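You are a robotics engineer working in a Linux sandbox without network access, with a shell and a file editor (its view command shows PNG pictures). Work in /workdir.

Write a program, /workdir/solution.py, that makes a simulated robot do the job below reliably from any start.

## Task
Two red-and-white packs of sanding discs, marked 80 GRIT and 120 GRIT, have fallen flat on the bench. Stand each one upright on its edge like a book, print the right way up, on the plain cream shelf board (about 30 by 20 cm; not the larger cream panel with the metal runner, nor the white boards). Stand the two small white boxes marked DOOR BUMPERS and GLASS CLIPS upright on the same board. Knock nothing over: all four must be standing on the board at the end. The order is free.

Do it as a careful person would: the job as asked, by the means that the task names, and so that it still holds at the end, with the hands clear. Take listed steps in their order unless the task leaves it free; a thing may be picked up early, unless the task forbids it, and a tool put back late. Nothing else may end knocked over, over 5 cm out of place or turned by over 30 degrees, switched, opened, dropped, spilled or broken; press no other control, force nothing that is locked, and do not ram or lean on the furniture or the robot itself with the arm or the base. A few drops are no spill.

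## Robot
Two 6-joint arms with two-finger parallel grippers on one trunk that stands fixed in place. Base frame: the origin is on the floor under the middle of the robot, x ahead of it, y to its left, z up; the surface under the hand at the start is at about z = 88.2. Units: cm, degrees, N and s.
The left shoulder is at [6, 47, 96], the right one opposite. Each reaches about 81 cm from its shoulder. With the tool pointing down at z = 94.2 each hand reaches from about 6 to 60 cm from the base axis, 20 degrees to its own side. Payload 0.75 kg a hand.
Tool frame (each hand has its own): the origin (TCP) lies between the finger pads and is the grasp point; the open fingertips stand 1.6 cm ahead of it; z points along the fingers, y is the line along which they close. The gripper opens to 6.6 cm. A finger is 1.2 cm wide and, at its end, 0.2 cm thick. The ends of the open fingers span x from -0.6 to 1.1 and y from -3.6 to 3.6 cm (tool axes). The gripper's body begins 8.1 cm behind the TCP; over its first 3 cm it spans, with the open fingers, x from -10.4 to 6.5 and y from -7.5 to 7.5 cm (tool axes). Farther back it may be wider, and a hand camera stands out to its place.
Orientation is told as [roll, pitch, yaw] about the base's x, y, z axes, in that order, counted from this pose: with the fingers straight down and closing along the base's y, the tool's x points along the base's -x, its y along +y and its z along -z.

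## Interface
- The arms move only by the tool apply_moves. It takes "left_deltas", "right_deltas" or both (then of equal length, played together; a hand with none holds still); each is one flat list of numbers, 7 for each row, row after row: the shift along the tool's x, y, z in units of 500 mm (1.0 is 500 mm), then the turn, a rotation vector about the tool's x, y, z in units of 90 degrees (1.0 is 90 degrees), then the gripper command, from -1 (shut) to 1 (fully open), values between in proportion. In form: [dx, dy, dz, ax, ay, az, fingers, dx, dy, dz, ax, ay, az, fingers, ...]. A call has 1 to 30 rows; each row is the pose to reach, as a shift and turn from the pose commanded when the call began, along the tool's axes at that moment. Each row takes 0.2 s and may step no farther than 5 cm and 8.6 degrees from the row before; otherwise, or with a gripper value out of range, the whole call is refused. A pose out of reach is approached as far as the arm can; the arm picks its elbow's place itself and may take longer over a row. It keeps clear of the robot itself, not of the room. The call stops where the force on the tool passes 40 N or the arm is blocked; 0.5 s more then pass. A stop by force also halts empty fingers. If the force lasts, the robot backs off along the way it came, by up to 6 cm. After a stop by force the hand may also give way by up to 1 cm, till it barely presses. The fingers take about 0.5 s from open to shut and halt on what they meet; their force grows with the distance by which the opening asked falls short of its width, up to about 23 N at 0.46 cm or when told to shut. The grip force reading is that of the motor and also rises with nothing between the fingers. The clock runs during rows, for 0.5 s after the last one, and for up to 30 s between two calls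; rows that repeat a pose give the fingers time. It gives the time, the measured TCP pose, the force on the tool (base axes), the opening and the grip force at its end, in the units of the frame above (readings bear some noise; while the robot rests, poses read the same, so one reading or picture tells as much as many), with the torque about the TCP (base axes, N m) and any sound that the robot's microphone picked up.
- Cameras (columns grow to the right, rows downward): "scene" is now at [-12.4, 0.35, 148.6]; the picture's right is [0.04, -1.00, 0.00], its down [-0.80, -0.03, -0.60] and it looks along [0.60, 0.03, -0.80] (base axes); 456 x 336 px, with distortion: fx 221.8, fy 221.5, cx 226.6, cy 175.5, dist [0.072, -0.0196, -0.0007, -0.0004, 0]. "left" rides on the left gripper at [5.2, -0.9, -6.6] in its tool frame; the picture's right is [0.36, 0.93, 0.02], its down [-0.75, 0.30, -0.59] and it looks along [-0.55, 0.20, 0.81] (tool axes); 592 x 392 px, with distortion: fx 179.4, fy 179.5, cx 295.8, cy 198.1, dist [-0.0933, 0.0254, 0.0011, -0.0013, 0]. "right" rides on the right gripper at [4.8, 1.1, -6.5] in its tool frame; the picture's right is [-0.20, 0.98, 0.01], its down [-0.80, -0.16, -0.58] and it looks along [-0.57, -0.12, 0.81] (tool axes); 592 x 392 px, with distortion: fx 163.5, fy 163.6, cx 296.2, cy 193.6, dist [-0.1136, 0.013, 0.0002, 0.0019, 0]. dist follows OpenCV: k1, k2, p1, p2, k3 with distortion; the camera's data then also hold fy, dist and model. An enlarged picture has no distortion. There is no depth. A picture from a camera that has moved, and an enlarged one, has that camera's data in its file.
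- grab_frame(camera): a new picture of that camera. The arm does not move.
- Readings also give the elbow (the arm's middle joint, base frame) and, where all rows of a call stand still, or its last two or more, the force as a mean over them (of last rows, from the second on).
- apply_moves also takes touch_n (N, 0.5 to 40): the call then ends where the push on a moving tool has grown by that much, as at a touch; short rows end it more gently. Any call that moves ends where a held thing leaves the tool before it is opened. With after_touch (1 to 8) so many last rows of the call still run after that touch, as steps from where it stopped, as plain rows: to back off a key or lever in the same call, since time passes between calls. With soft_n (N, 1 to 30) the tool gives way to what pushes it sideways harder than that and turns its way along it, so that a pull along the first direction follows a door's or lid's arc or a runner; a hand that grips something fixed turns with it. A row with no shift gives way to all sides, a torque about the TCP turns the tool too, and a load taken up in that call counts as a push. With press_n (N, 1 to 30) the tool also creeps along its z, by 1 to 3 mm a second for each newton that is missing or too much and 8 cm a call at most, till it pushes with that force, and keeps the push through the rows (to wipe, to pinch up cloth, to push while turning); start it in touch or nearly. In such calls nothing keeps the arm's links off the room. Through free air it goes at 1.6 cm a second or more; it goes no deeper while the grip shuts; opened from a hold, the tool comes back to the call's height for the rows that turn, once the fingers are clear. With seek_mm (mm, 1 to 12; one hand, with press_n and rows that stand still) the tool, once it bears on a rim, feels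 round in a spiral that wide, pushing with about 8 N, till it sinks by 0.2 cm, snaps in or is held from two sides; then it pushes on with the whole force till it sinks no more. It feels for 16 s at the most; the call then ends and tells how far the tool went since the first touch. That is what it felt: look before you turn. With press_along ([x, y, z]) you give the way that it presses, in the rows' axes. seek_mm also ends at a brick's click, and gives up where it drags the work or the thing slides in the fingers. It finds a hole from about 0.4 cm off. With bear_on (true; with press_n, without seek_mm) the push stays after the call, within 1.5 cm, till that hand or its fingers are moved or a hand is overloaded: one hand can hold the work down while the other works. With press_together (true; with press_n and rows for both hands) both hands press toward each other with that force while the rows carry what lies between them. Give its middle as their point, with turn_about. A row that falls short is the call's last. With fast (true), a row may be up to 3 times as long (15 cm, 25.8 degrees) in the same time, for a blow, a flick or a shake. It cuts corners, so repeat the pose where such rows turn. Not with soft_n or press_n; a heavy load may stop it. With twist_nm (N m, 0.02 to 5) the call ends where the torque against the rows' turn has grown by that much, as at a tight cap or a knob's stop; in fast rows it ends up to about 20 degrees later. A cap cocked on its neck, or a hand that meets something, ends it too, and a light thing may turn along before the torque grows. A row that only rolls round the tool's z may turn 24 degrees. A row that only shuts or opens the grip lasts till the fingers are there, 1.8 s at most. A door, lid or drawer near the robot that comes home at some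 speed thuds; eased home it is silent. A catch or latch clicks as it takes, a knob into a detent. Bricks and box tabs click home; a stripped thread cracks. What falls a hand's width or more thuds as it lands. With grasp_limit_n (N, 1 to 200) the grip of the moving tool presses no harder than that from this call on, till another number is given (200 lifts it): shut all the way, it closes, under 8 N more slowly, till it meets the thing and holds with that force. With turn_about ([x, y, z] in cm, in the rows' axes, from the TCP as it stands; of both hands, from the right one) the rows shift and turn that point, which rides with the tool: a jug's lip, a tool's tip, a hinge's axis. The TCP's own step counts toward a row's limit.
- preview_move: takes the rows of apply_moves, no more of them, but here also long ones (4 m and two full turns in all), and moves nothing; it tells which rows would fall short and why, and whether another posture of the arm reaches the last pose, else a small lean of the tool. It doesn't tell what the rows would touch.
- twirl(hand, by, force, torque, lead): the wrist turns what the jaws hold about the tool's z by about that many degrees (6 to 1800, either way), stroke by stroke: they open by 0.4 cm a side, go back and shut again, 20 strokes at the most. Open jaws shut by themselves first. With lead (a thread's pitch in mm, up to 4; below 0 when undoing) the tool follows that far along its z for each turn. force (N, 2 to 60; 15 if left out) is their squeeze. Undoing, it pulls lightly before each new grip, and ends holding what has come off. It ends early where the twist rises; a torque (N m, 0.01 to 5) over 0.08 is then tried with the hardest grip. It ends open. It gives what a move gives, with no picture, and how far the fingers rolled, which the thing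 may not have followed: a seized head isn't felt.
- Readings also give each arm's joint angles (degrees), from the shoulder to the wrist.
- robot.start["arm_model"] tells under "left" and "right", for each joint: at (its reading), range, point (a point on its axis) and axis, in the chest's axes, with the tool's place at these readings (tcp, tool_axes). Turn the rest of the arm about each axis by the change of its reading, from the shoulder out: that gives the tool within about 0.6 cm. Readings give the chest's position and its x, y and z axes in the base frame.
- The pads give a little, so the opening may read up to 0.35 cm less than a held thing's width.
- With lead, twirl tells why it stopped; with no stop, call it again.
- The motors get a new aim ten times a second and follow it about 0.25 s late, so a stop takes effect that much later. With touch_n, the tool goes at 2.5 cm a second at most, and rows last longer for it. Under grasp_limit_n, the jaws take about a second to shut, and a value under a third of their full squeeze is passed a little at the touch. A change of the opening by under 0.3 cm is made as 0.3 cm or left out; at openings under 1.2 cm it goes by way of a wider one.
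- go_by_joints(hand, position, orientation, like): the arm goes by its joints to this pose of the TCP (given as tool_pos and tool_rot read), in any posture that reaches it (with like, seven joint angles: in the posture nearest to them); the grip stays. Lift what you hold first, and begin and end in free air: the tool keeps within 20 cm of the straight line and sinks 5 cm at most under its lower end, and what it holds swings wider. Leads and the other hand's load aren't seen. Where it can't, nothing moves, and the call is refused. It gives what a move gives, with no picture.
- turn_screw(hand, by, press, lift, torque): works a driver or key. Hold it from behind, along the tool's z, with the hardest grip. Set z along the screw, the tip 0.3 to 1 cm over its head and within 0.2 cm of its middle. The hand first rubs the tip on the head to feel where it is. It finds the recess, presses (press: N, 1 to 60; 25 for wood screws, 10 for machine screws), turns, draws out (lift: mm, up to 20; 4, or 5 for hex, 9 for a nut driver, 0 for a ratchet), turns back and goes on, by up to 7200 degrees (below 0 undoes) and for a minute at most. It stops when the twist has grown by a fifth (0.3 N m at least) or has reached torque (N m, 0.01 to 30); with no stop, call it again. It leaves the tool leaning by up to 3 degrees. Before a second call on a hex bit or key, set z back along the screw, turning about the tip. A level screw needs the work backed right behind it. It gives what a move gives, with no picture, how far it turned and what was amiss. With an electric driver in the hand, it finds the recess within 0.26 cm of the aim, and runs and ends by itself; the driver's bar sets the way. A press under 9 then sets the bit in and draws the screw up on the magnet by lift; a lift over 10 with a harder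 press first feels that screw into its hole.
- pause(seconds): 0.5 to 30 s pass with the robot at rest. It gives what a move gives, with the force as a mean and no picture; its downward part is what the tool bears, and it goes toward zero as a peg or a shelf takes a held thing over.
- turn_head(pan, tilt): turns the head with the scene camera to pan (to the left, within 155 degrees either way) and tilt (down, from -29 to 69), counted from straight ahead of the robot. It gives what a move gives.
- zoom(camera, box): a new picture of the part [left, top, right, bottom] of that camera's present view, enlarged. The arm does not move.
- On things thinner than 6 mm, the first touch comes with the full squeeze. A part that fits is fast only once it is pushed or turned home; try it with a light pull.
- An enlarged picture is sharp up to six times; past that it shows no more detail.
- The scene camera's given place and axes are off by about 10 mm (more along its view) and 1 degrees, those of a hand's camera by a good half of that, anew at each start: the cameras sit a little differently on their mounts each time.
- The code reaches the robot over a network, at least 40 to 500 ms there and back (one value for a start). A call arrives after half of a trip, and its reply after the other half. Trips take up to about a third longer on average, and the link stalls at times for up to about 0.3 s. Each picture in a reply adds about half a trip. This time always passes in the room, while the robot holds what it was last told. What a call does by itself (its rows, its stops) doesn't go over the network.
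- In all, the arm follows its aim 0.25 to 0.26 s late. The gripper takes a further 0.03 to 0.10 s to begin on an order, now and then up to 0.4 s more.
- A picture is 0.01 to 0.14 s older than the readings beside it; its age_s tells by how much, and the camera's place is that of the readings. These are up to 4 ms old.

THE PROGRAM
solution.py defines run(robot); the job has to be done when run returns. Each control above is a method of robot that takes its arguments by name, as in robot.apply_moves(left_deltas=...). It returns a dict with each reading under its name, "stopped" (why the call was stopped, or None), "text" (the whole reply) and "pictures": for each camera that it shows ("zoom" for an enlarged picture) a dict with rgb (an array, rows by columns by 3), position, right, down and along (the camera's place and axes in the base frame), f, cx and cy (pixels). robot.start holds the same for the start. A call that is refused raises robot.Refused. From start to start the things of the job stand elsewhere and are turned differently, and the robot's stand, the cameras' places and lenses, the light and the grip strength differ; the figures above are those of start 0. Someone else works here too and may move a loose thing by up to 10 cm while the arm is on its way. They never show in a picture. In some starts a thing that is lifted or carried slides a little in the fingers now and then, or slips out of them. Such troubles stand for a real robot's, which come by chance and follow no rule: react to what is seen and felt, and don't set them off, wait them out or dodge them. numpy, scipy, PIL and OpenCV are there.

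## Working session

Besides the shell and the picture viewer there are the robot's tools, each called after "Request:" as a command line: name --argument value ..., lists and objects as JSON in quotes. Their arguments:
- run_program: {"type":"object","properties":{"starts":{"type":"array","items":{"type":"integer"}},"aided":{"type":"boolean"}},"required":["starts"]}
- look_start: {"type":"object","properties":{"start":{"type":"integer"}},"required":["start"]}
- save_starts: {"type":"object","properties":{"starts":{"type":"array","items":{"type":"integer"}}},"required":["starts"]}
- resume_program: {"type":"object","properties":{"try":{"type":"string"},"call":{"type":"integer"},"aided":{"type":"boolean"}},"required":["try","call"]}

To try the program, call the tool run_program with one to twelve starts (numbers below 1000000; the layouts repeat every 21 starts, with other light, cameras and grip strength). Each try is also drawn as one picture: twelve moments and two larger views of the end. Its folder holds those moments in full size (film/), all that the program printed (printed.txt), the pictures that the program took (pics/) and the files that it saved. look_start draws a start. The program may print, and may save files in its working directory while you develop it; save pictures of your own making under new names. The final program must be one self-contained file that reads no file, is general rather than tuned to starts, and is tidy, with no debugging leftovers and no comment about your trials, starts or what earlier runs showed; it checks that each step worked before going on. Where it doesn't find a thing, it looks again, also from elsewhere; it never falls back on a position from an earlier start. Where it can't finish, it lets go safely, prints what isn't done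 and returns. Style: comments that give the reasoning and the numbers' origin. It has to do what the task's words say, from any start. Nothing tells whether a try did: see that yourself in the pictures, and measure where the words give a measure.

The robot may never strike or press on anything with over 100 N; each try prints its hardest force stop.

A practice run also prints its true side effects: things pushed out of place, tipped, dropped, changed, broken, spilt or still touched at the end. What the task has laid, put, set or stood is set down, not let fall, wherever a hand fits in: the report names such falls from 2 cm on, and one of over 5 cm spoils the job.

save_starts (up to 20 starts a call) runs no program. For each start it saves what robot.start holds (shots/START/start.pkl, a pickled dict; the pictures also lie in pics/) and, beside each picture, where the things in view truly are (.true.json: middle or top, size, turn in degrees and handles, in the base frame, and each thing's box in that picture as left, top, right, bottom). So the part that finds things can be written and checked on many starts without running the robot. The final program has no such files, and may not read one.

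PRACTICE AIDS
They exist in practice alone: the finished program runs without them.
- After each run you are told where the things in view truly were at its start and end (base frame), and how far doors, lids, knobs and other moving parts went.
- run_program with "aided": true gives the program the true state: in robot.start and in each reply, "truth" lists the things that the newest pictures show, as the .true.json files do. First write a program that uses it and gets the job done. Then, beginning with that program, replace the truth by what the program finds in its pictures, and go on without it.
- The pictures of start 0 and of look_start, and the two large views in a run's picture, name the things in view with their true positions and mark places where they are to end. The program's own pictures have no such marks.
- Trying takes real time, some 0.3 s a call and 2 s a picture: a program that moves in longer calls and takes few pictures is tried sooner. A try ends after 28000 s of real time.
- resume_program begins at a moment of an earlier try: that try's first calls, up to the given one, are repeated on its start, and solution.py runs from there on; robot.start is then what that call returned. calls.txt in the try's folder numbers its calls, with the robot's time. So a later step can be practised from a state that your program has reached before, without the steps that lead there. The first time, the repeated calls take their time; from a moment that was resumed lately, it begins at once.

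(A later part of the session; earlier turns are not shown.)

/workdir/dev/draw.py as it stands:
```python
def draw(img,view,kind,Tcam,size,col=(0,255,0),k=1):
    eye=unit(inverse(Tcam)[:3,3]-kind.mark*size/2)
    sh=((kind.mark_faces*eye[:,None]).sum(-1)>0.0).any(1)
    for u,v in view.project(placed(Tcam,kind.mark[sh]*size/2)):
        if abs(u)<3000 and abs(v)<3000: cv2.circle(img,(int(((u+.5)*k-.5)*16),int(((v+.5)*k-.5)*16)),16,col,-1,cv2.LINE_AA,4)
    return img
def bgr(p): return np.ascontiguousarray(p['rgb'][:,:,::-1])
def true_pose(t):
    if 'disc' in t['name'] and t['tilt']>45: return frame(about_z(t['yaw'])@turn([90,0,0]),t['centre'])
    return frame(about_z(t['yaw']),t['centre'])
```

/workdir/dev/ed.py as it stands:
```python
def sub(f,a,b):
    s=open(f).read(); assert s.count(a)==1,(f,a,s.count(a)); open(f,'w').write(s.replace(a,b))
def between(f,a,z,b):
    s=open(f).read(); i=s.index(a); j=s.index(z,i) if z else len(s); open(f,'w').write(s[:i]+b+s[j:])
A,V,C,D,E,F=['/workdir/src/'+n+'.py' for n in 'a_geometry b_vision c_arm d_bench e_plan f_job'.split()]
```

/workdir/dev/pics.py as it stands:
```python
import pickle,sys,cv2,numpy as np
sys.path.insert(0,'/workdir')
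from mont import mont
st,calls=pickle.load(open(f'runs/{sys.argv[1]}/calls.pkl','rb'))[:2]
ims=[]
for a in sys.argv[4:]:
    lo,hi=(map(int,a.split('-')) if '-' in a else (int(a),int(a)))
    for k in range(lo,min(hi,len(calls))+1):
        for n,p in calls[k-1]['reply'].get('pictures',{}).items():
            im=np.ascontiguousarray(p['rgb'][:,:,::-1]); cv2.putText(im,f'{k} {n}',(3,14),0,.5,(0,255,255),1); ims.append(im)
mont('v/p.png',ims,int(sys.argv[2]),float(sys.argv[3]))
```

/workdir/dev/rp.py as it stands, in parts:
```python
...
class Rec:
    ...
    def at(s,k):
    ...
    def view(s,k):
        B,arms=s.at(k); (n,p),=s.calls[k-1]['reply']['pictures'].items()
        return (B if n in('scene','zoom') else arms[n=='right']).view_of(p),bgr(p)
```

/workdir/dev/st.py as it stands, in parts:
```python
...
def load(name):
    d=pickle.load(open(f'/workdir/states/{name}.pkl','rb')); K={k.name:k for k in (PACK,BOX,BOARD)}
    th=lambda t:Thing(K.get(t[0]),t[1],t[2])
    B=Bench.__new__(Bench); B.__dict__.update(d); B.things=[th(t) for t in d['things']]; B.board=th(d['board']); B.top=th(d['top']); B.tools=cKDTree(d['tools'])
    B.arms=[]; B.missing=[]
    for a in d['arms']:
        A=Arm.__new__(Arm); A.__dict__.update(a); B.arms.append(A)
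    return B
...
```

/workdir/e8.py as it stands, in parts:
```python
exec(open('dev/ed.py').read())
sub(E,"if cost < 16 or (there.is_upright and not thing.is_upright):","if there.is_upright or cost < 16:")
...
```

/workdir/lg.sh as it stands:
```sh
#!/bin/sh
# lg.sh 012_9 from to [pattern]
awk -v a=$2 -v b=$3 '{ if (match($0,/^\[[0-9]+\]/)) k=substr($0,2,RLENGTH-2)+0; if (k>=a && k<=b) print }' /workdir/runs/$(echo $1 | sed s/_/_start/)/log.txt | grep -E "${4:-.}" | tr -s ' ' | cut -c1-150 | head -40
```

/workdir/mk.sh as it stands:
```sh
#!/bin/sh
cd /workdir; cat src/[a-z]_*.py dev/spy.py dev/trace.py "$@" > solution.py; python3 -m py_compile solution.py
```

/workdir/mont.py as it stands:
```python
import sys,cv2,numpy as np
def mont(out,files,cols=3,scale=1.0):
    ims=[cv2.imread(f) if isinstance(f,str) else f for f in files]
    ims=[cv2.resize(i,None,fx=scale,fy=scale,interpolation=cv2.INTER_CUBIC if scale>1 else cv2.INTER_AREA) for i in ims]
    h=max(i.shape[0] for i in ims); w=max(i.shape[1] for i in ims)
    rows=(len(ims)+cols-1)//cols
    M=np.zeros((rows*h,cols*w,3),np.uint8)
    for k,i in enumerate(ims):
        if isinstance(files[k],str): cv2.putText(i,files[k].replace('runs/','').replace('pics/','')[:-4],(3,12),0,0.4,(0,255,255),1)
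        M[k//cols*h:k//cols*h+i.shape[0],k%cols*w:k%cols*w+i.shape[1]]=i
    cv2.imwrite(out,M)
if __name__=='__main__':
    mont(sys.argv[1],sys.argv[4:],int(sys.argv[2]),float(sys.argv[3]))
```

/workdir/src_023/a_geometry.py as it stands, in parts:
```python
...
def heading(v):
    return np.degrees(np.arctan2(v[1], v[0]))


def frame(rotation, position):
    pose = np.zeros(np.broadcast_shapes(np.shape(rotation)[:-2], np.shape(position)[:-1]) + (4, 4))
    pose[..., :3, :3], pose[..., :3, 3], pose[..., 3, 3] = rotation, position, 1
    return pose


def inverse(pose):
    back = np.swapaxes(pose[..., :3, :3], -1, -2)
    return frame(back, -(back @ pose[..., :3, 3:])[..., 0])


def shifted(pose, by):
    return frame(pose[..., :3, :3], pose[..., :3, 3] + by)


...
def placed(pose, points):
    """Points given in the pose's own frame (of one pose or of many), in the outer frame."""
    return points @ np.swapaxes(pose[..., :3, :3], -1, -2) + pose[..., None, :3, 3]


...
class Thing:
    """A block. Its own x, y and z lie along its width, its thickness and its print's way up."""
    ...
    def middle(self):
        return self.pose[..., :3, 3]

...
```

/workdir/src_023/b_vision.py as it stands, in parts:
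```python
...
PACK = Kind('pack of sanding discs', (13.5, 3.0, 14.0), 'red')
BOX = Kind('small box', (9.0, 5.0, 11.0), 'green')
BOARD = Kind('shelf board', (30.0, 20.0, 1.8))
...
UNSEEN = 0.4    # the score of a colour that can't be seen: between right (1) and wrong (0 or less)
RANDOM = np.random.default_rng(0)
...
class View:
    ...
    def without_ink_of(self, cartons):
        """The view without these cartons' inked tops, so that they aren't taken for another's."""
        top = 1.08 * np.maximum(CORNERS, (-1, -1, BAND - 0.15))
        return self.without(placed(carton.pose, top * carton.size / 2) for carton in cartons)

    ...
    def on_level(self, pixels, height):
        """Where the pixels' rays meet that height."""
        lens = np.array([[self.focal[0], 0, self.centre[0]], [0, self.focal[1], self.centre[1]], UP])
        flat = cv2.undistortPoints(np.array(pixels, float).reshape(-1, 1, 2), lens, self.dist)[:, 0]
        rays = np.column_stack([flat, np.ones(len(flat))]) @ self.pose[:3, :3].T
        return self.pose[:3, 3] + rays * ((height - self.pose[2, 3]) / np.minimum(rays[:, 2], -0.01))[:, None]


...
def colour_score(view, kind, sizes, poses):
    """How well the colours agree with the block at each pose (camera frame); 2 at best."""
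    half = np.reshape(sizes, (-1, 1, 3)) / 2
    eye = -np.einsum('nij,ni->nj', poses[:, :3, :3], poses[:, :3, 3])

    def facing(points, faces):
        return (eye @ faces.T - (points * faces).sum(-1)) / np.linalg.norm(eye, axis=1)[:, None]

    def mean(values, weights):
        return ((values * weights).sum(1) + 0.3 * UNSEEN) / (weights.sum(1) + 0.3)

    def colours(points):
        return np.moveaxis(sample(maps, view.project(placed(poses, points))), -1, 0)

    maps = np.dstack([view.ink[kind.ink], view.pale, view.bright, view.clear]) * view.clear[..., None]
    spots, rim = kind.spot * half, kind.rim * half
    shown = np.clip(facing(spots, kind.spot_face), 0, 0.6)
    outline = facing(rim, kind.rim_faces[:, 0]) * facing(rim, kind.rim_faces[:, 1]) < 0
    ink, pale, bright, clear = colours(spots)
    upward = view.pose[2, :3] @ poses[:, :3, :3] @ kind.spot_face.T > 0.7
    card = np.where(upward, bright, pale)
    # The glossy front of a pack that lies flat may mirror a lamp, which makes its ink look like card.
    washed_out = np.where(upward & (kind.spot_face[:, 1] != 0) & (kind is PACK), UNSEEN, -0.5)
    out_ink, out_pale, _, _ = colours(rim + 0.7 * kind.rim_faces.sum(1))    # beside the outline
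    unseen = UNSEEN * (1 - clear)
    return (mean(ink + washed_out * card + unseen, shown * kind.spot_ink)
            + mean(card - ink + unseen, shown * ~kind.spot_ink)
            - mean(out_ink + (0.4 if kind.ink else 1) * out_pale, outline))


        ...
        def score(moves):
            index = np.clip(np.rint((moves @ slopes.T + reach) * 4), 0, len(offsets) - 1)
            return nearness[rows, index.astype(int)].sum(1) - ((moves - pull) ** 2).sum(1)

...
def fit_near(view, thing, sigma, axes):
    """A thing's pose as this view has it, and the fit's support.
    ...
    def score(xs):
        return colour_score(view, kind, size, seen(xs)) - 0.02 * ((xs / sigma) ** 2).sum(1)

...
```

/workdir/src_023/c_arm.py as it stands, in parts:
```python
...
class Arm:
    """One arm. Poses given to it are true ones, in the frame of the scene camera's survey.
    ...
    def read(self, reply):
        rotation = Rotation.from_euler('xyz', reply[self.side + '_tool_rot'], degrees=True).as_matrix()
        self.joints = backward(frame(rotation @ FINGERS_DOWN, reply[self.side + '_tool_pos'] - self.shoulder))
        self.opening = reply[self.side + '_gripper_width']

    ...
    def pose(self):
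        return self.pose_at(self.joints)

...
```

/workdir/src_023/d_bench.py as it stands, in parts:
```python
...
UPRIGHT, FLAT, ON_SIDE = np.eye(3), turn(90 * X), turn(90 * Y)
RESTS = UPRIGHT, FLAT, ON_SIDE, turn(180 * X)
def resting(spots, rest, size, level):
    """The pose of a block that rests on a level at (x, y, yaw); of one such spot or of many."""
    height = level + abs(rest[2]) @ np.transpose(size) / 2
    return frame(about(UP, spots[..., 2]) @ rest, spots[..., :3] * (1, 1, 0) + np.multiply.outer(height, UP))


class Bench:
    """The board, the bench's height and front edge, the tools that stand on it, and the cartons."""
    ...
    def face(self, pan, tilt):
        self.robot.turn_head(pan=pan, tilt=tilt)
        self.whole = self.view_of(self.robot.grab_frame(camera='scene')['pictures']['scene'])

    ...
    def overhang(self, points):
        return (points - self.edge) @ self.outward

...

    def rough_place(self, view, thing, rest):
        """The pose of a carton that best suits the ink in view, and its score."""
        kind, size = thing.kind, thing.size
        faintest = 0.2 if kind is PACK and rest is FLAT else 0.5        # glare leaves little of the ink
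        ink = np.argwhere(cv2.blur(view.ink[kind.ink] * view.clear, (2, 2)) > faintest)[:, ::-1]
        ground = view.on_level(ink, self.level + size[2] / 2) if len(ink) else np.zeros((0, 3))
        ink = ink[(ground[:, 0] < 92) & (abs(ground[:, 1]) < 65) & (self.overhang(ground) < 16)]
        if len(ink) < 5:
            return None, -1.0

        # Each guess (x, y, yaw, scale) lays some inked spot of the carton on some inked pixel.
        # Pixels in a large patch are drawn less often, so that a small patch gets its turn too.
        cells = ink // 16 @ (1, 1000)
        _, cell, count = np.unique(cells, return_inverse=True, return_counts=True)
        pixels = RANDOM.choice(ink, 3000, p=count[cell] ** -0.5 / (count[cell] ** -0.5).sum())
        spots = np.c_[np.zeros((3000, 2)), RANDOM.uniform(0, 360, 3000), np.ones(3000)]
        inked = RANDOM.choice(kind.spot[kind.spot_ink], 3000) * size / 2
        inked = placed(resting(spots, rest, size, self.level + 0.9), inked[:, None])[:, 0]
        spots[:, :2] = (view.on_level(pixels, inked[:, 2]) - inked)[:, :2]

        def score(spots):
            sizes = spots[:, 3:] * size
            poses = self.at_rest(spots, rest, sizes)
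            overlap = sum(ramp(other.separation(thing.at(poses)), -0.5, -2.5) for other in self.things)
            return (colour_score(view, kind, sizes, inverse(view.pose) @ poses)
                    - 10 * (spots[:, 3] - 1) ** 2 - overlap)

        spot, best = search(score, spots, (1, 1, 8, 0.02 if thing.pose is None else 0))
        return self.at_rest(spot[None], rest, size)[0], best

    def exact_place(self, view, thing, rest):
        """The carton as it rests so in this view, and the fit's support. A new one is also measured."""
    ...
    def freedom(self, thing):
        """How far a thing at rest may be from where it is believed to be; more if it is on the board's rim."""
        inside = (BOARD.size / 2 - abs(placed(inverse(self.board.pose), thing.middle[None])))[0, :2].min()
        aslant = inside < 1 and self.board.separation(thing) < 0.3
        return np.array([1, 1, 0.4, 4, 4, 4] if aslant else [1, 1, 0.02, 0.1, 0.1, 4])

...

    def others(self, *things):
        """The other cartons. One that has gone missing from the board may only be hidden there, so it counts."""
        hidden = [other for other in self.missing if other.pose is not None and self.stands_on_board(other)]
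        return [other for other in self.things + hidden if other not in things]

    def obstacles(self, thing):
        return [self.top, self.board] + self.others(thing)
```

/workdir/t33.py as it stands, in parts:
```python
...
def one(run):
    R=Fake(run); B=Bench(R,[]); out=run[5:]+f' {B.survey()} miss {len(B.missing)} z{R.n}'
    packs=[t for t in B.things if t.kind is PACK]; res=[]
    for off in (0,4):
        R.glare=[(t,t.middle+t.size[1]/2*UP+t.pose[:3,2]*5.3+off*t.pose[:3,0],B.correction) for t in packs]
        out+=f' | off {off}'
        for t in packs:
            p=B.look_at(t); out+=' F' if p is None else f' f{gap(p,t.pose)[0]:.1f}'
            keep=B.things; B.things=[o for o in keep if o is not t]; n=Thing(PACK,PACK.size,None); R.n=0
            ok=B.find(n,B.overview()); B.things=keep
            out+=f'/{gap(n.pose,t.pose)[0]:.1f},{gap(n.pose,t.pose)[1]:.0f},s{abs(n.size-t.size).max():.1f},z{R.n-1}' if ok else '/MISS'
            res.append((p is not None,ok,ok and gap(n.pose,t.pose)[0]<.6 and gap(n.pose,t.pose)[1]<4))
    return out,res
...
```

View /workdir/v/p.png

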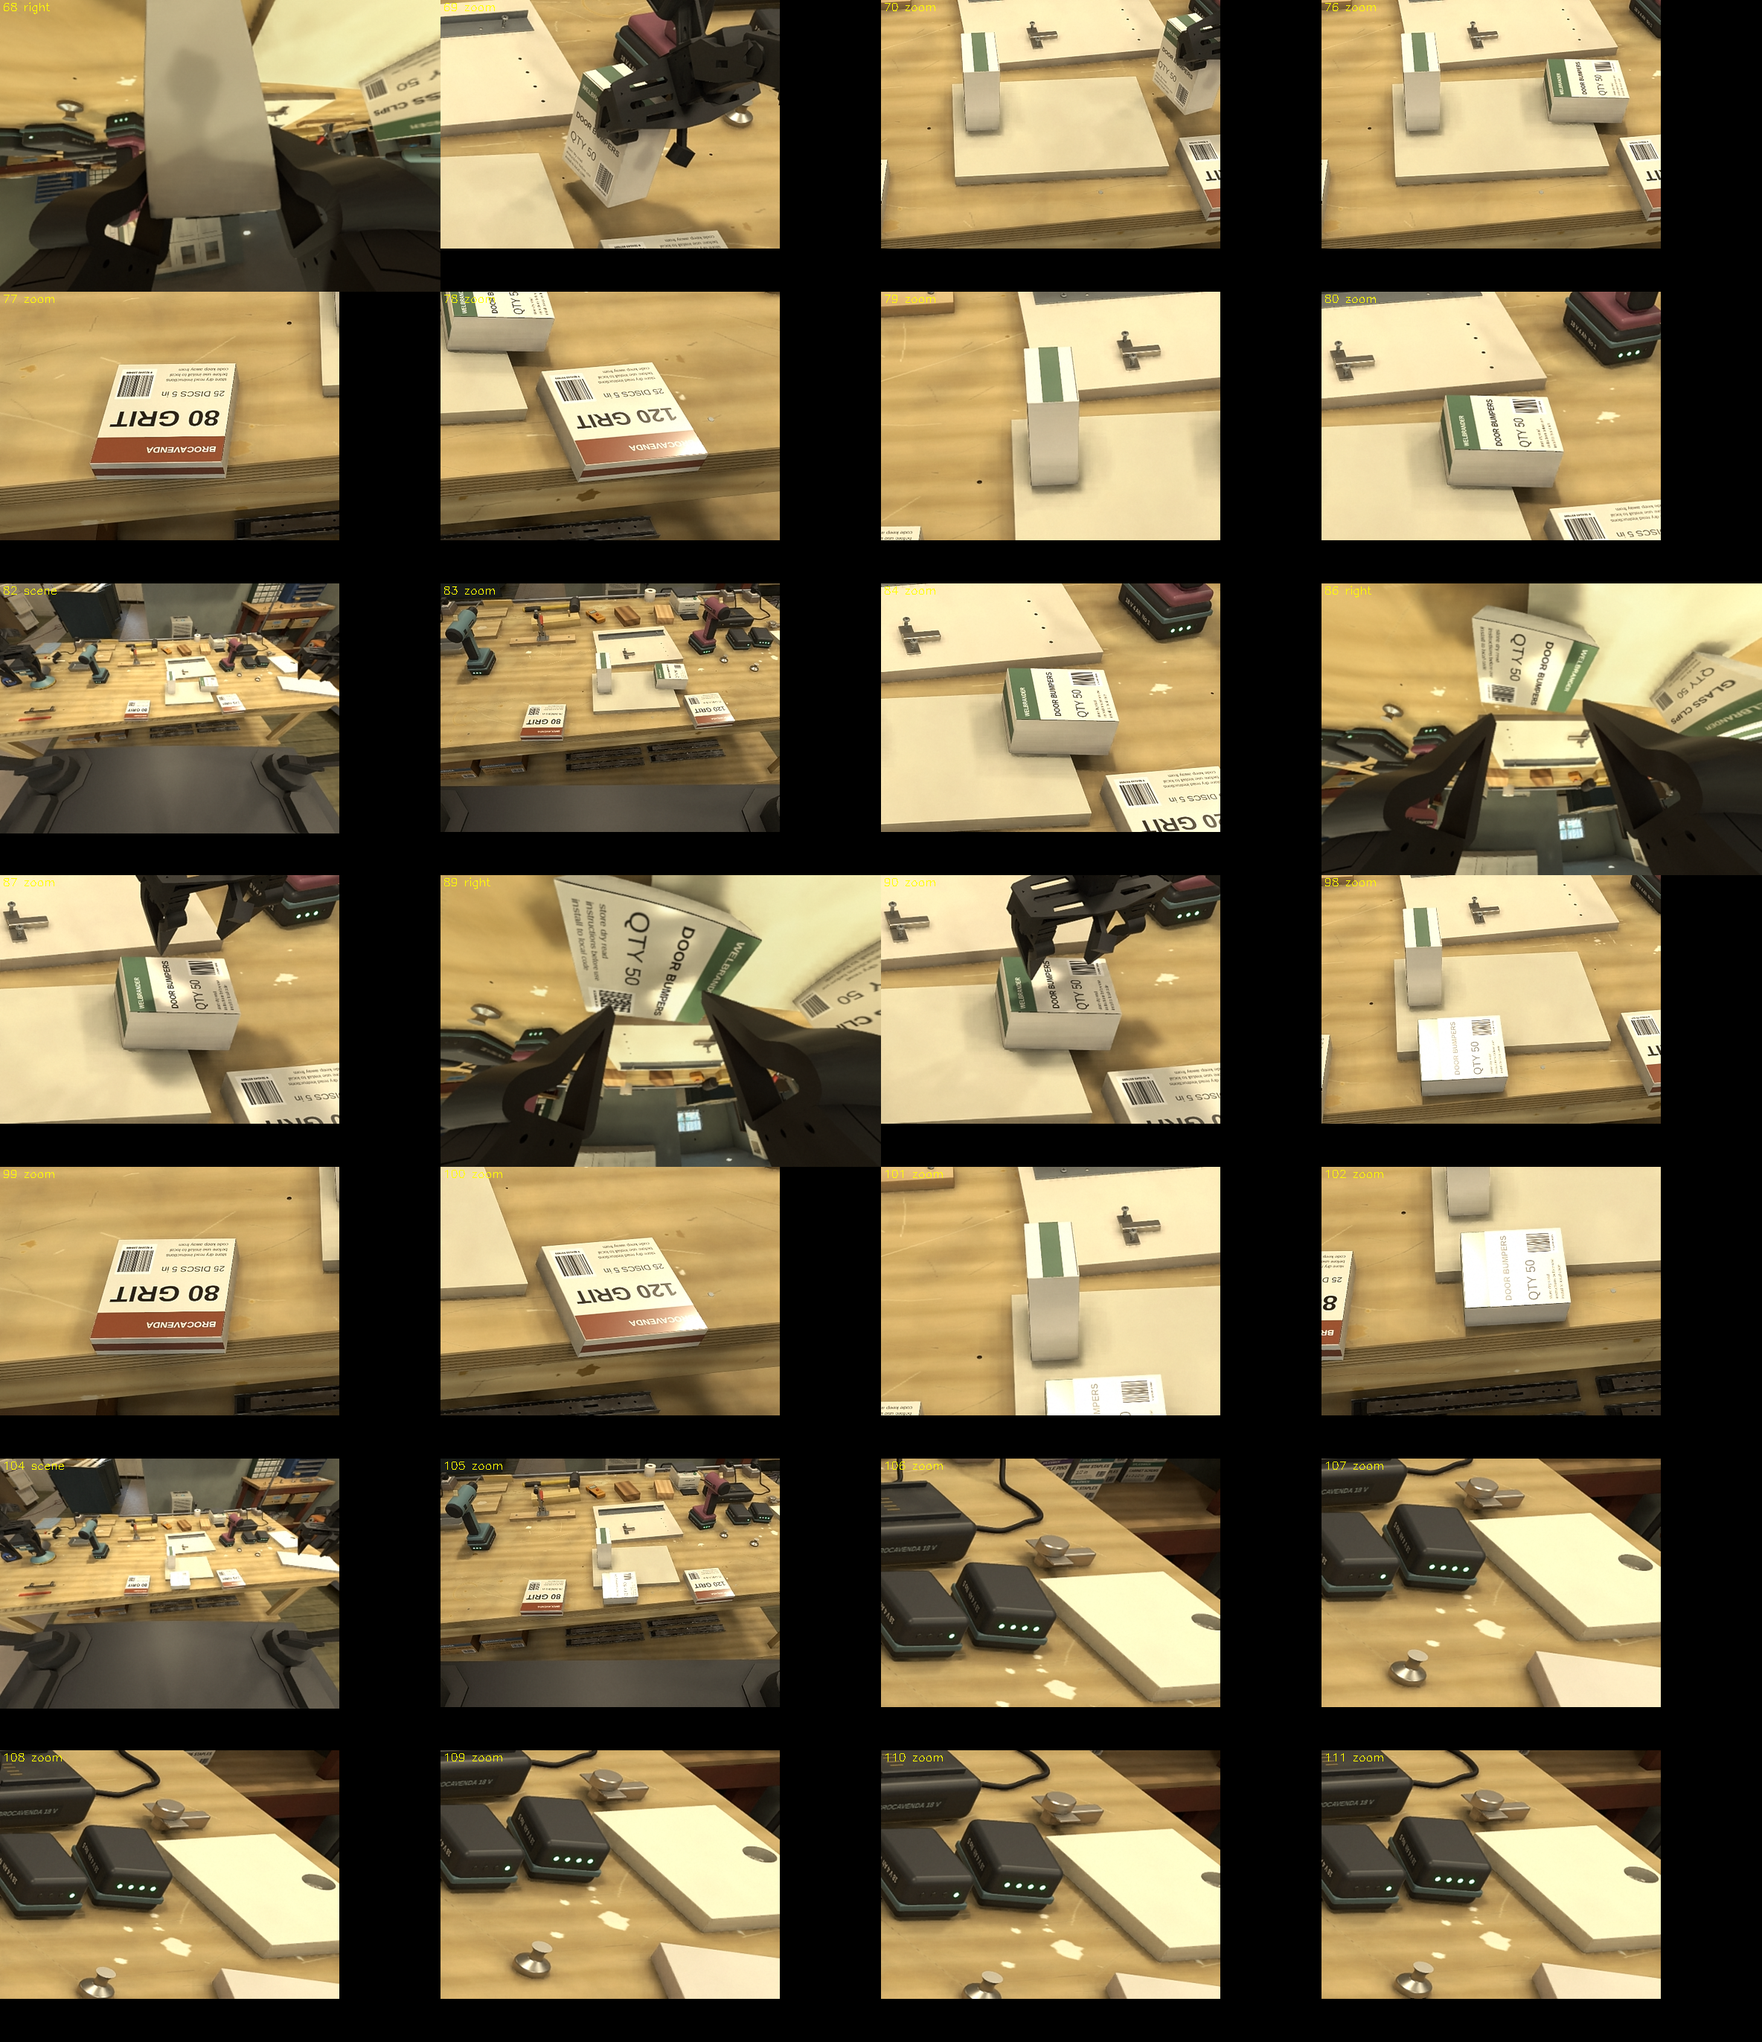

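```bash
cd /workdir && cat dev/replay.py; ls dev; ./lg.sh 023_2102 85 103 "fit_near|move|step|grip|#|TROU|plan" | cut -c1-150; python3 dev/pics.py 023_start2102 4 1 315-328 | tail -3
```

```text
# replays a recorded run with the source in a folder; pickles the bench at each advance()
import pickle,sys,glob,time
src,run_,upto=sys.argv[1],sys.argv[2],int(sys.argv[3])
exec(''.join(open(f).read() for f in sorted(glob.glob(f'/workdir/{src}/[a-z]_*.py'))))
start,calls=pickle.load(open(f'/workdir/runs/{run_}/calls.pkl','rb'))[:2]
class Rb:
    Refused=type('Refused',(Exception,),{})
    def __init__(s): s.start=start; s.k=0
    def __getattr__(s,n):
        def f(**k):
            c=calls[s.k]; s.k+=1
            assert c['name']==n,(s.k,n,c['name'])
            if s.k>upto: sys.exit()
            return c['reply']
        return f
R=Rb(); adv=advance
def dump(B):
    th=lambda t:(t.kind.name if t.kind else None,t.size,t.pose)
    return dict(things=[th(t) for t in B.things],board=th(B.board),top=th(B.top),level=B.level,shelf=B.shelf,edge=B.edge,outward=B.outward,tools=B.tools.data,
      arms=[{k:v for k,v in a.__dict__.items() if k!='robot'} for a in B.arms])
def advance(B,todo,*a):
    pickle.dump(dump(B),open(f'/workdir/states/{run_}_{R.k}.pkl','wb')); print('state',R.k,flush=True); adv(B,todo,*a)
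run(R)
base0.py
brief.py
clutter.py
downs.py
draw.py
ed.py
ends.py
exp1.py
exp2.py
fits.py
force.py
grips.py
pics.py
placeerr.py
replay.py
rp.py
spy.py
st.py
trace.py
[86] fit_near hand small sight/g support 0.96 [ 0.03 -0.03 -0.91] [-0.7 0.5 0.3]
[87] fit_near scene small look_at/sight support 0.95 [-0.1 0.03 0.09] [-0.3 0.3 0. ]
[88] move [ 0.05 -0.06 0.03] [-0.2 0.4 0.2] F [0.4, 0.2, 4.1] w 6.55 q [24. 32. 60. 1. 73. 3.]
[89] fit_near hand small sight/g support 0.94 [-0.07 -0.05 0.02] [-0.5 -0.4 0.2]
[90] fit_near scene small look_at/sight support 0.96 [-0.08 0.03 0.08] [-0. 0.2 0.1]
[91] step_to [ 0.07 -0.08 -0.02] [ 0.1 -0.4 -0. ] F [21.5, 8.7, 6.0] w 6.55 z 96.97
[94] move [ 0.57 -0.06 -0.79] [ 0.7 -1.5 0.3] F [-6.3, -14.9, 2.3] w 6.58 q [59. 29. 69. -9. 68. 40.]
[95] move [-0.12 0.11 -1.4 ] [ 0.4 -0.2 0. ] F [-3.3, -4.0, -6.8] w 6.55 q [59. 29. 67. -9. 70. 40.]
[98] fit_near scene shelf look_at/follow support 0.91 [-0.01 -0.01 0. ] [-0. 0. 0.1]
[99] fit_near scene pack look_at/follow support 0.97 [ 0. -0. 0.] [-0. -0. -0.]
[100] fit_near scene pack look_at/follow support 0.96 [ 0. -0. -0.] [-0. -0. 0.]
[101] fit_near scene small look_at/follow support 0.98 [ 0.01 -0.02 -0. ] [ 0. -0. 0.1]
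[102] fit_near scene small look_at/follow support 0.00 [ 0.83 -0.81 0. ] [-0. 0. 5.8]
```

View /workdir/v/p.png

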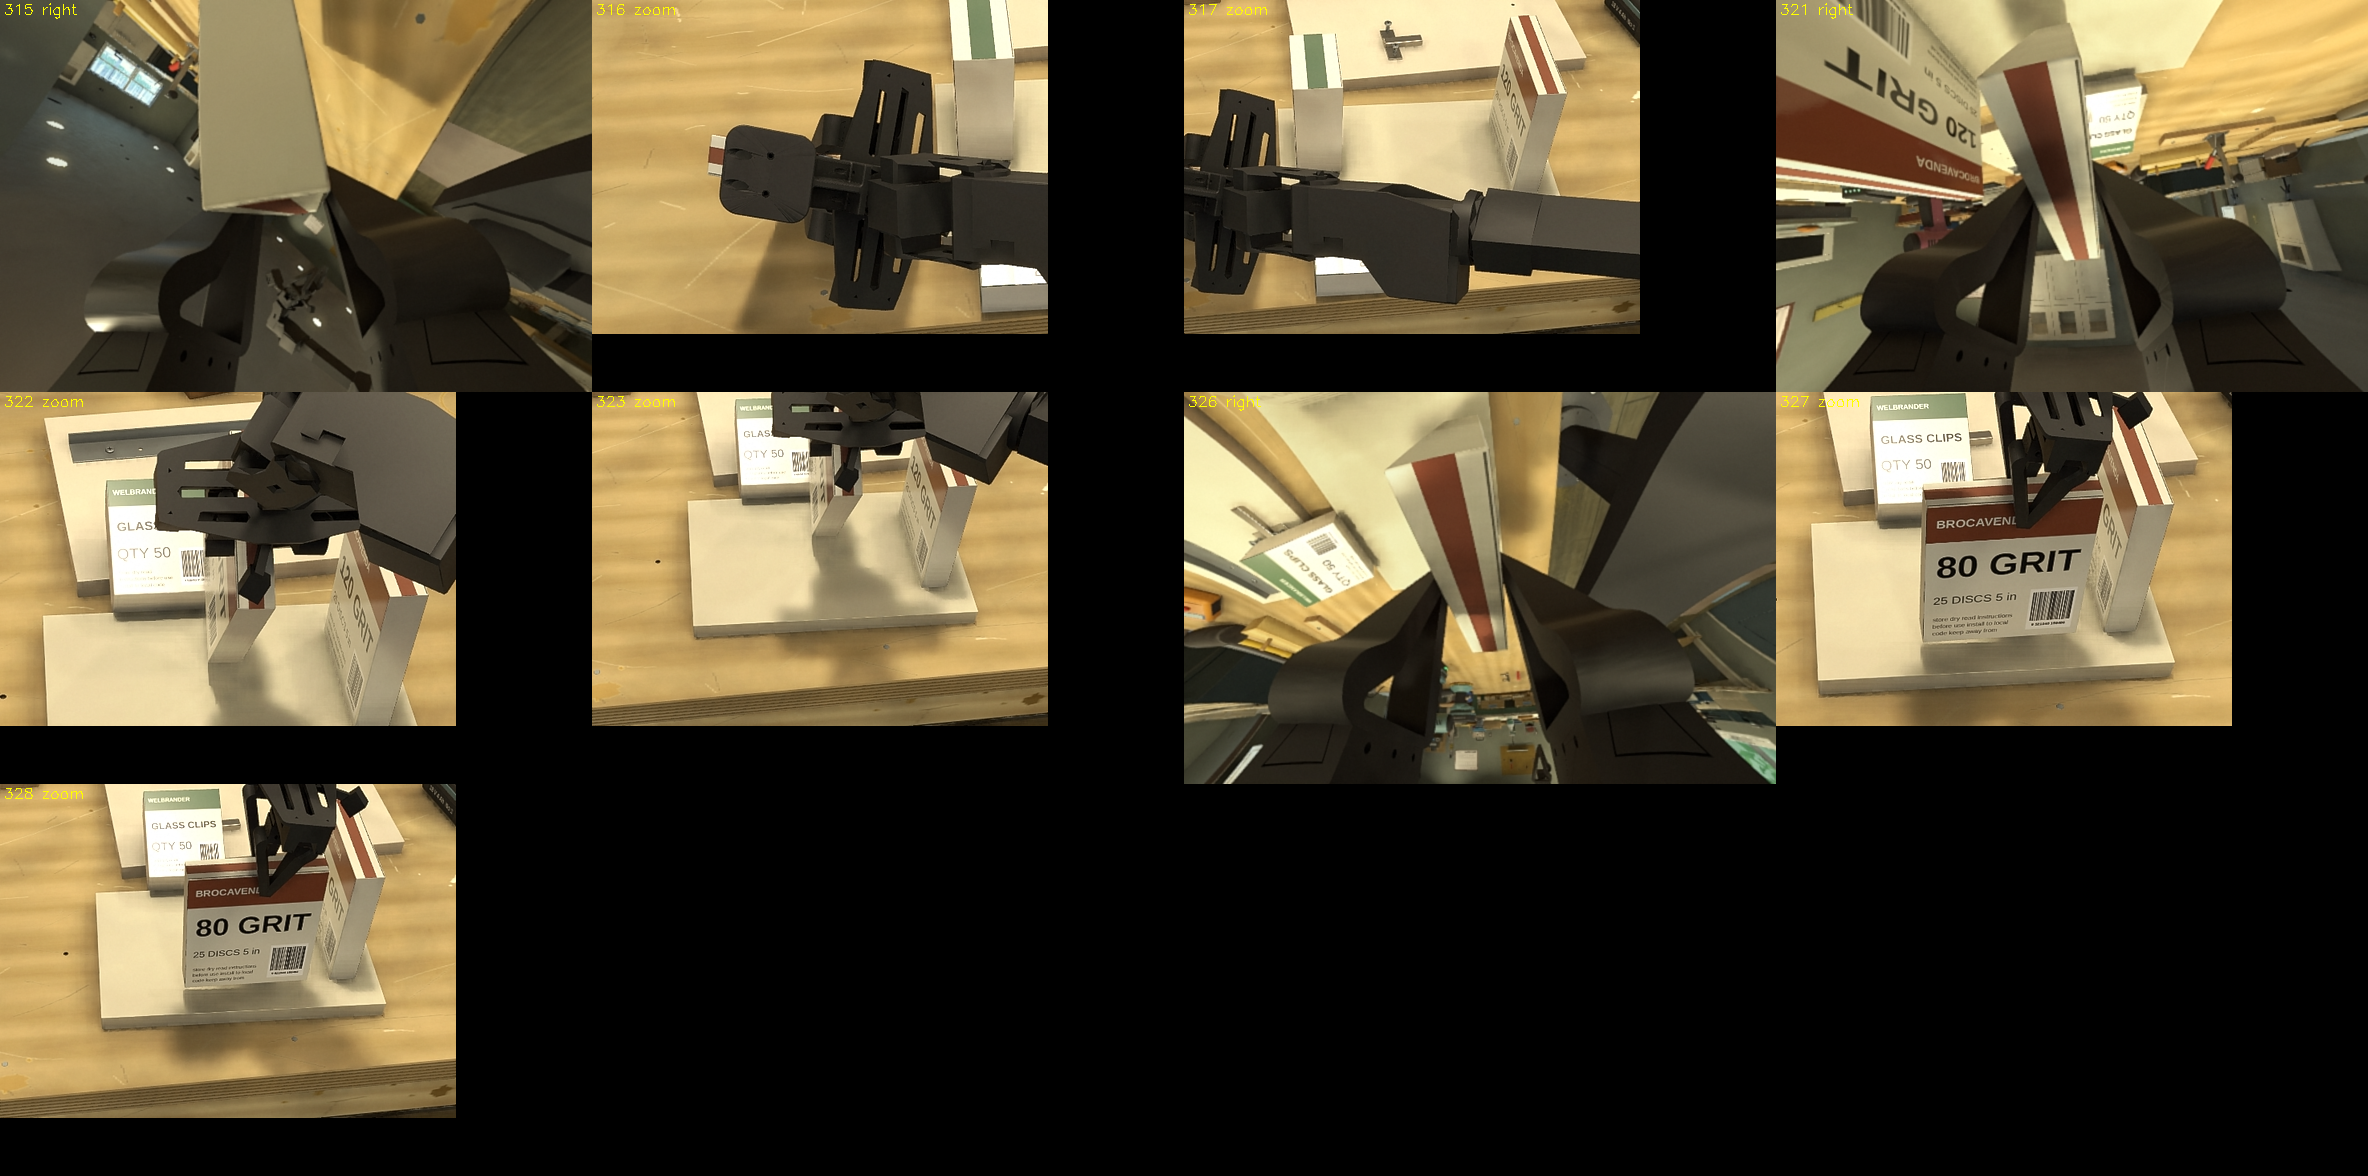

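```bash
cd /workdir && python3 dev/replay.py src_023 023_start2102 140 | tail -3; python3 - <<'E'
exec(open('dev/ed.py').read())
between(D,"    def rough_place","        def score(spots):\n            sizes",'''    def guesses(self, view, thing, rest):
        """Spots (x, y, yaw, scale), each of which lays some inked spot of a carton on some inked pixel."""
        kind, size = thing.kind, thing.size
        faintest = 0.2 if kind is PACK and rest is FLAT else 0.5        # glare leaves little of the ink
        ink = np.argwhere(cv2.blur(view.ink[kind.ink] * view.clear, (2, 2)) > faintest)[:, ::-1]
        ground = view.on_level(ink, self.level + size[2] / 2) if len(ink) else np.zeros((0, 3))
        ink = ink[(ground[:, 0] < 92) & (abs(ground[:, 1]) < 65) & (self.overhang(ground) < 16)]
        if len(ink) < 5:
            return np.zeros((0, 4))
        # Pixels in a large patch are drawn less often, so that a small patch gets its turn too.
        cells = ink // 16 @ (1, 1000)
        _, cell, count = np.unique(cells, return_inverse=True, return_counts=True)
        pixels = RANDOM.choice(ink, 3000, p=count[cell] ** -0.5 / (count[cell] ** -0.5).sum())
        spots = np.c_[np.zeros((3000, 2)), RANDOM.uniform(0, 360, 3000), np.ones(3000)]
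        inked = RANDOM.choice(kind.spot[kind.spot_ink], 3000) * size / 2
        inked = placed(resting(spots, rest, size, self.level + 0.9), inked[:, None])[:, 0]
        spots[:, :2] = (view.on_level(pixels, inked[:, 2]) - inked)[:, :2]
        return spots

    def rough_place(self, view, thing, rest):
        """The pose of a carton that best suits the colours in view, and its score."""
        kind, size, spots = thing.kind, thing.size, self.guesses(view, thing, rest)
        if rest is FLAT and thing.pose is not None and thing.lies_flat:     # glare may leave no ink at all
            last = np.r_[thing.middle[:2], heading(thing.pose[:, 2]) + 90, 1]
            spots = np.vstack([spots, RANDOM.normal(last, (4, 4, 10, 0), (1000, 4))])
        if not len(spots):
            return None, -1.0

''')
sub(V,'''    # The glossy front of a pack that lies flat may mirror a lamp, which makes its ink look like card.
    washed_out = np.where(upward & (kind.spot_face[:, 1] != 0) & (kind is PACK), UNSEEN, -0.5)''','''    # The glossy front of a carton that lies flat may mirror a lamp, which makes its ink look like card.
    washed_out = np.where(upward & (kind.spot_face[:, 1] != 0), UNSEEN, -0.5)''')
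between(D,"    def others","    def obstacles",'''    def others(self, *things):
        """The other cartons. One that has gone missing may only be hidden, so its last place counts as taken."""
        return [other for other in self.things + self.missing if other.pose is not None and other not in things]

''')
E
cat dev/st.py; cat > t43.py <<'E'
exec(open('/workdir/dev/rp.py').read()); exec(open('/workdir/dev/st.py').read().split('#--')[0]) if 0 else None
R=Rec('023_start2102'); S=pickle.load(open('states/023_start2102_138.pkl','rb')); K={k.name:k for k in(PACK,BOX,BOARD)}; K[None]=None
B,arms=R.at(105); mk=lambda t:Thing(K[t[0]],t[1],t[2])
B.things=[mk(t) for t in S['things']]; B.board=mk(S['board']); B.top=mk(S['top']); B.missing=[]
for k in('level','shelf','edge','outward'): setattr(B,k,S[k])
t=[mk(t) for t in pickle.load(open('states/023_start2102_84.pkl','rb'))['things']][-1]; t.pose=shifted(t.pose,(-20.77,21.66,0)); print(t.middle)
ims=[]
for k in(105,102,102,98,98):
    v,im=R.view(k); 
    if k==105:
        for r in RESTS: p,s=B.rough_place(v.without_ink_of(B.things),t,r); print(k,None if p is None else p[:3,3],round(s,2))
        continue
    p,s=B.rough_place(v.without_ink_of(B.things),t,FLAT); im0=im.copy(); draw(im0,v,BOX,inverse(v.pose)@p,t.size)
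    f,sup=B.exact_place(v,t,FLAT); print(k,p[:3,3],round(s,2),f.middle,f.pose[2,:3],round(sup,2),colour_score(v,BOX,t.size,(inverse(v.pose)@f.pose)[None]), fit_near(v,f,B.freedom(f),frame(UPRIGHT,f.middle))[1])
    draw(im,v,BOX,inverse(v.pose)@f.pose,t.size); ims+=[im0,im,(np.dstack([v.pale,v.bright,v.ink['green']])*255).astype(np.uint8)]
mont('v/p.png',ims,3,.9)
E
python3 t43.py
```

```text
Trouble with a small box: it has slipped out of the fingers. Looking again.
state 84
state 138
import pickle,sys,glob,time
exec(''.join(open(f).read() for f in sorted(glob.glob('/workdir/src/[a-z]_*.py'))))
np.set_printoptions(precision=1,suppress=True,linewidth=200)
def load(name):
    d=pickle.load(open(f'/workdir/states/{name}.pkl','rb')); K={k.name:k for k in (PACK,BOX,BOARD)}
    th=lambda t:Thing(K.get(t[0]),t[1],t[2])
    B=Bench.__new__(Bench); B.__dict__.update(d); B.things=[th(t) for t in d['things']]; B.board=th(d['board']); B.top=th(d['top']); B.tools=cKDTree(d['tools'])
    B.arms=[]; B.missing=[]
    for a in d['arms']:
        A=Arm.__new__(Arm); A.__dict__.update(a); B.arms.append(A)
    return B
def desc(g): 
    d=g.hold[:3,2]; return f"{g.arm.side[0]} slant {np.degrees(np.arctan2(d[0],-d[2])):.0f} x{g.hold[0,0]:+.0f} tip {placed(g.hold,TIP[None])[0,::2]} pitch {np.degrees(np.arcsin(np.clip(g.start[2,2],-1,1))):.0f} cost {g.cost:.1f}"
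[35.59 -0.71 92.67]
105 [ 66.06 -37.44  93.55] 0.46
105 [39.08 -3.04 91.75] 1.23
105 [ 76.45 -72.58  92.58] 0.51
105 [ 86.58 -75.36  93.55] 0.94
102 [38.82 -2.66 91.71] 1.23 [38.74 -3.06 91.83] [-0.26  0.97  0.  ] 0.84 [1.16] 0.8498023715415016
102 [38.91 -2.71 91.74] 1.23 [38.75 -3.06 91.81] [-0.26  0.97  0.  ] 0.84 [1.16] 0.8596837944664028
98 [38.87 -2.68 91.72] 1.23 [38.9  -3.07 91.72] [-0.26  0.97 -0.01] 0.84 [1.16] 0.8447937131630645
98 [39.21 -2.92 91.76] 1.23 [38.88 -3.06 91.75] [-0.26  0.97 -0.  ] 0.83 [1.16] 0.8349705304518661
```

View /workdir/v/p.png

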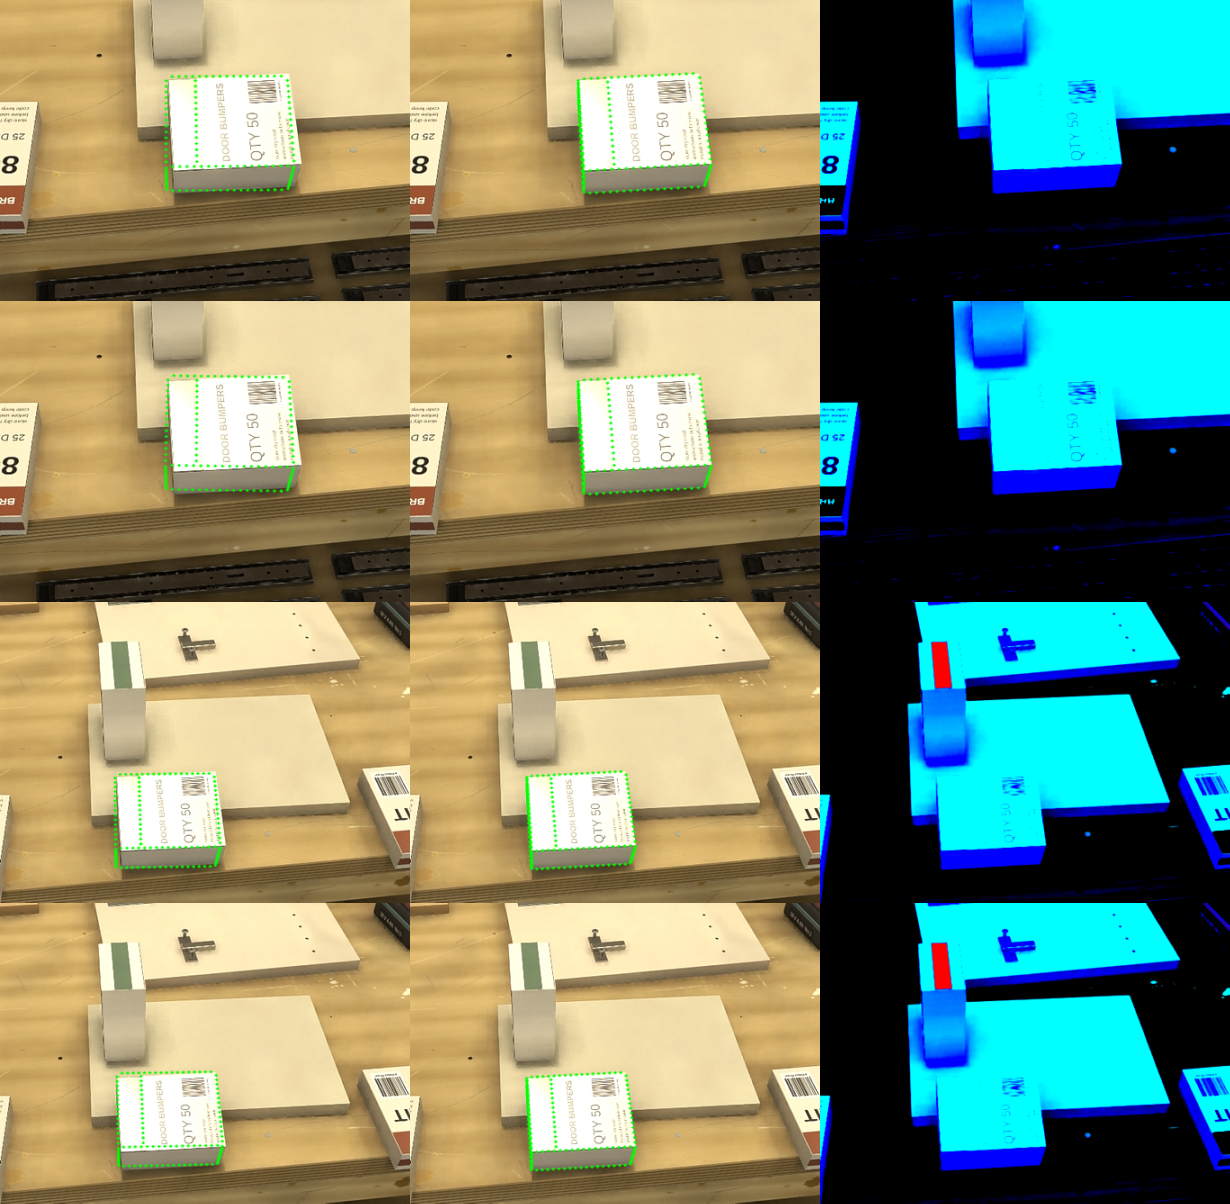

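```bash
cd /workdir && cat > mkres.py <<'E'
exec(open('/workdir/dev/rp.py').read())
import base64
R=Rec('023_start2102'); S=pickle.load(open('states/023_start2102_138.pkl','rb')); B,_=R.at(105)
t=pickle.load(open('states/023_start2102_84.pkl','rb'))['things'][-1]
S['things'].append((t[0],t[1],shifted(t[2],(-20.77,21.66,0)))); S['correction']=B.correction; S['white']=B.white
open('dev/resume.py','w').write(f'''
import base64
_D=pickle.loads(base64.b64decode({base64.b64encode(pickle.dumps(S))!r}))
def _arm(s,robot,side): s.__dict__.update(_D['arms'][side=='right']); s.robot=robot
def _bench(s,robot,arms):
    K={{k.name:k for k in (PACK,BOX,BOARD)}}; th=lambda t:Thing(K.get(t[0]),t[1],t[2])
    s.__dict__.update(_D); s.robot,s.arms,s.missing=robot,arms,[]
    s.things=[th(t) for t in _D['things']]; s.board=th(_D['board']); s.top=th(_D['top']); s.tools=cKDTree(_D['tools']); s.face(0,48)
Arm.__init__,Bench.__init__=_arm,_bench
''')
E
python3 mkres.py && ./mk.sh dev/resume.py && sed -n 95,99p runs/023_start2102/calls.txt | cut -c1-100; sed -i "s/ miss {len(B.missing)} z{R.n}'/ miss {len(B.missing)+sum(t.kind is BOX and not t.is_upright for t in B.things)} z{R.n}'/" t33.py
```

```text
95 159.8 s apply_moves
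96 165.3 s apply_moves
97 166.3 s go_by_joints
98 166.5 s zoom
99 166.8 s zoom
```

Request:
resume_program --try "023_start2102" --call 97

```text
start 2102: the program ran to its end; ended at 1060 s after 499 calls; force stops 0; side effects: kit box tipped; disc pack on the floor; disc pack was dropped, not set down; picture: runs/024_start2102/film.png
truly, at the start (base frame, cm): sanding disc pack middle [36.6, 20.0, 89.5], turned -89.0 degrees; adjustable shelf middle [51.8, -9.9, 89.0], turned -86.0 degrees; sanding disc pack middle [41.6, -34.6, 89.5], turned -84.0 degrees; hardware kit box middle [56.9, -33.8, 93.6], turned -155.0 degrees; hardware kit box middle [69.5, 13.5, 93.6], turned 13.0 degrees
truly, at the end (base frame, cm): sanding disc pack middle [16.1, 23.2, 4.5], turned -60.0 degrees; adjustable shelf middle [52.1, -9.8, 89.0], turned -86.0 degrees; sanding disc pack middle [53.1, -20.8, 96.4], turned 5.0 degrees; hardware kit box middle [37.2, -5.7, 90.6], turned -175.0 degrees; hardware kit box middle [54.7, 1.1, 95.4], turned 4.0 degrees; carpenter pencil middle [32.3, 72.0, 88.4], turned 96.0 degrees; cordless drill direction switch middle [64.3, 50.5, 111.2], turned to -25.0 degrees (shut -25.0, open 25.0); bar pull middle [38.3, 72.7, 88.6], turned -84.0 degrees; cordless drill middle [71.4, 50.8, 101.7], turned 2.0 degrees; cordless drill trigger middle [68.5, 50.7, 102.9], slid to -0.0 (shut 0.0, open 0.8); battery pack middle [66.9, 50.7, 90.6], turned 2.0 degrees; cabinet knob middle [65.6, -61.5, 89.5], turned -131.0 degrees; battery pack middle [60.0, 85.0, 103.1], turned -164.0 degrees
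truly, parts that move: cordless drill trigger slides from 0 (shut) to 8 (open) mm: -0 at the start, -0 to -0 on the way, -0 at the end; hinge mounting plate slides from 0 (shut) to 12 (open) mm: -0 at the start, -0 to -0 on the way, -0 at the end; toggle clamp lever turns from 0 (shut) to 80 (open) degrees: 80 at the start, 80 to 80 on the way, 80 at the end; drawer runner rail slides from 0 (shut) to 12 (open) mm: -0 at the start, -0 to -0 on the way, -0 at the end; impact driver direction switch turns from -25 (shut) to 25 (open) degrees: -25 at the start, -25 to -25 on the way, -25 at the end; cordless drill direction switch turns from -25 (shut) to 25 (open) degrees: -25 at the start, -25 to -25 on the way, -25 at the end; impact driver trigger slides from 0 (shut) to 8 (open) mm: -0 at the start, -0 to -0 on the way, -0 at the end; front hinge plate screw slides from 0 (shut) to 12 (open) mm: 0 at the start, 0 to 0 on the way, 0 at the end
Trouble with a pack of sanding discs: it has been moved. Looking again.
Not done: a pack of sanding discs can't be found.
Not done: a small box is not standing on the board.
```

```bash
cd /workdir && time J=2 python3 t33.py src runs/019_* runs/020_* runs/023_* runs/018_* runs/016_* runs/015_* runs/013_* | cut -c1-170 | awk '{ if ($0 ~ /MISS| F|False|miss [1-9]/ || NF<8 || $5!="z6") print; n++ } END {print n}'
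```

```text
248 [248 248 248]
63
real	6m5.406s
user	11m5.040s
sys	0m15.318s
```

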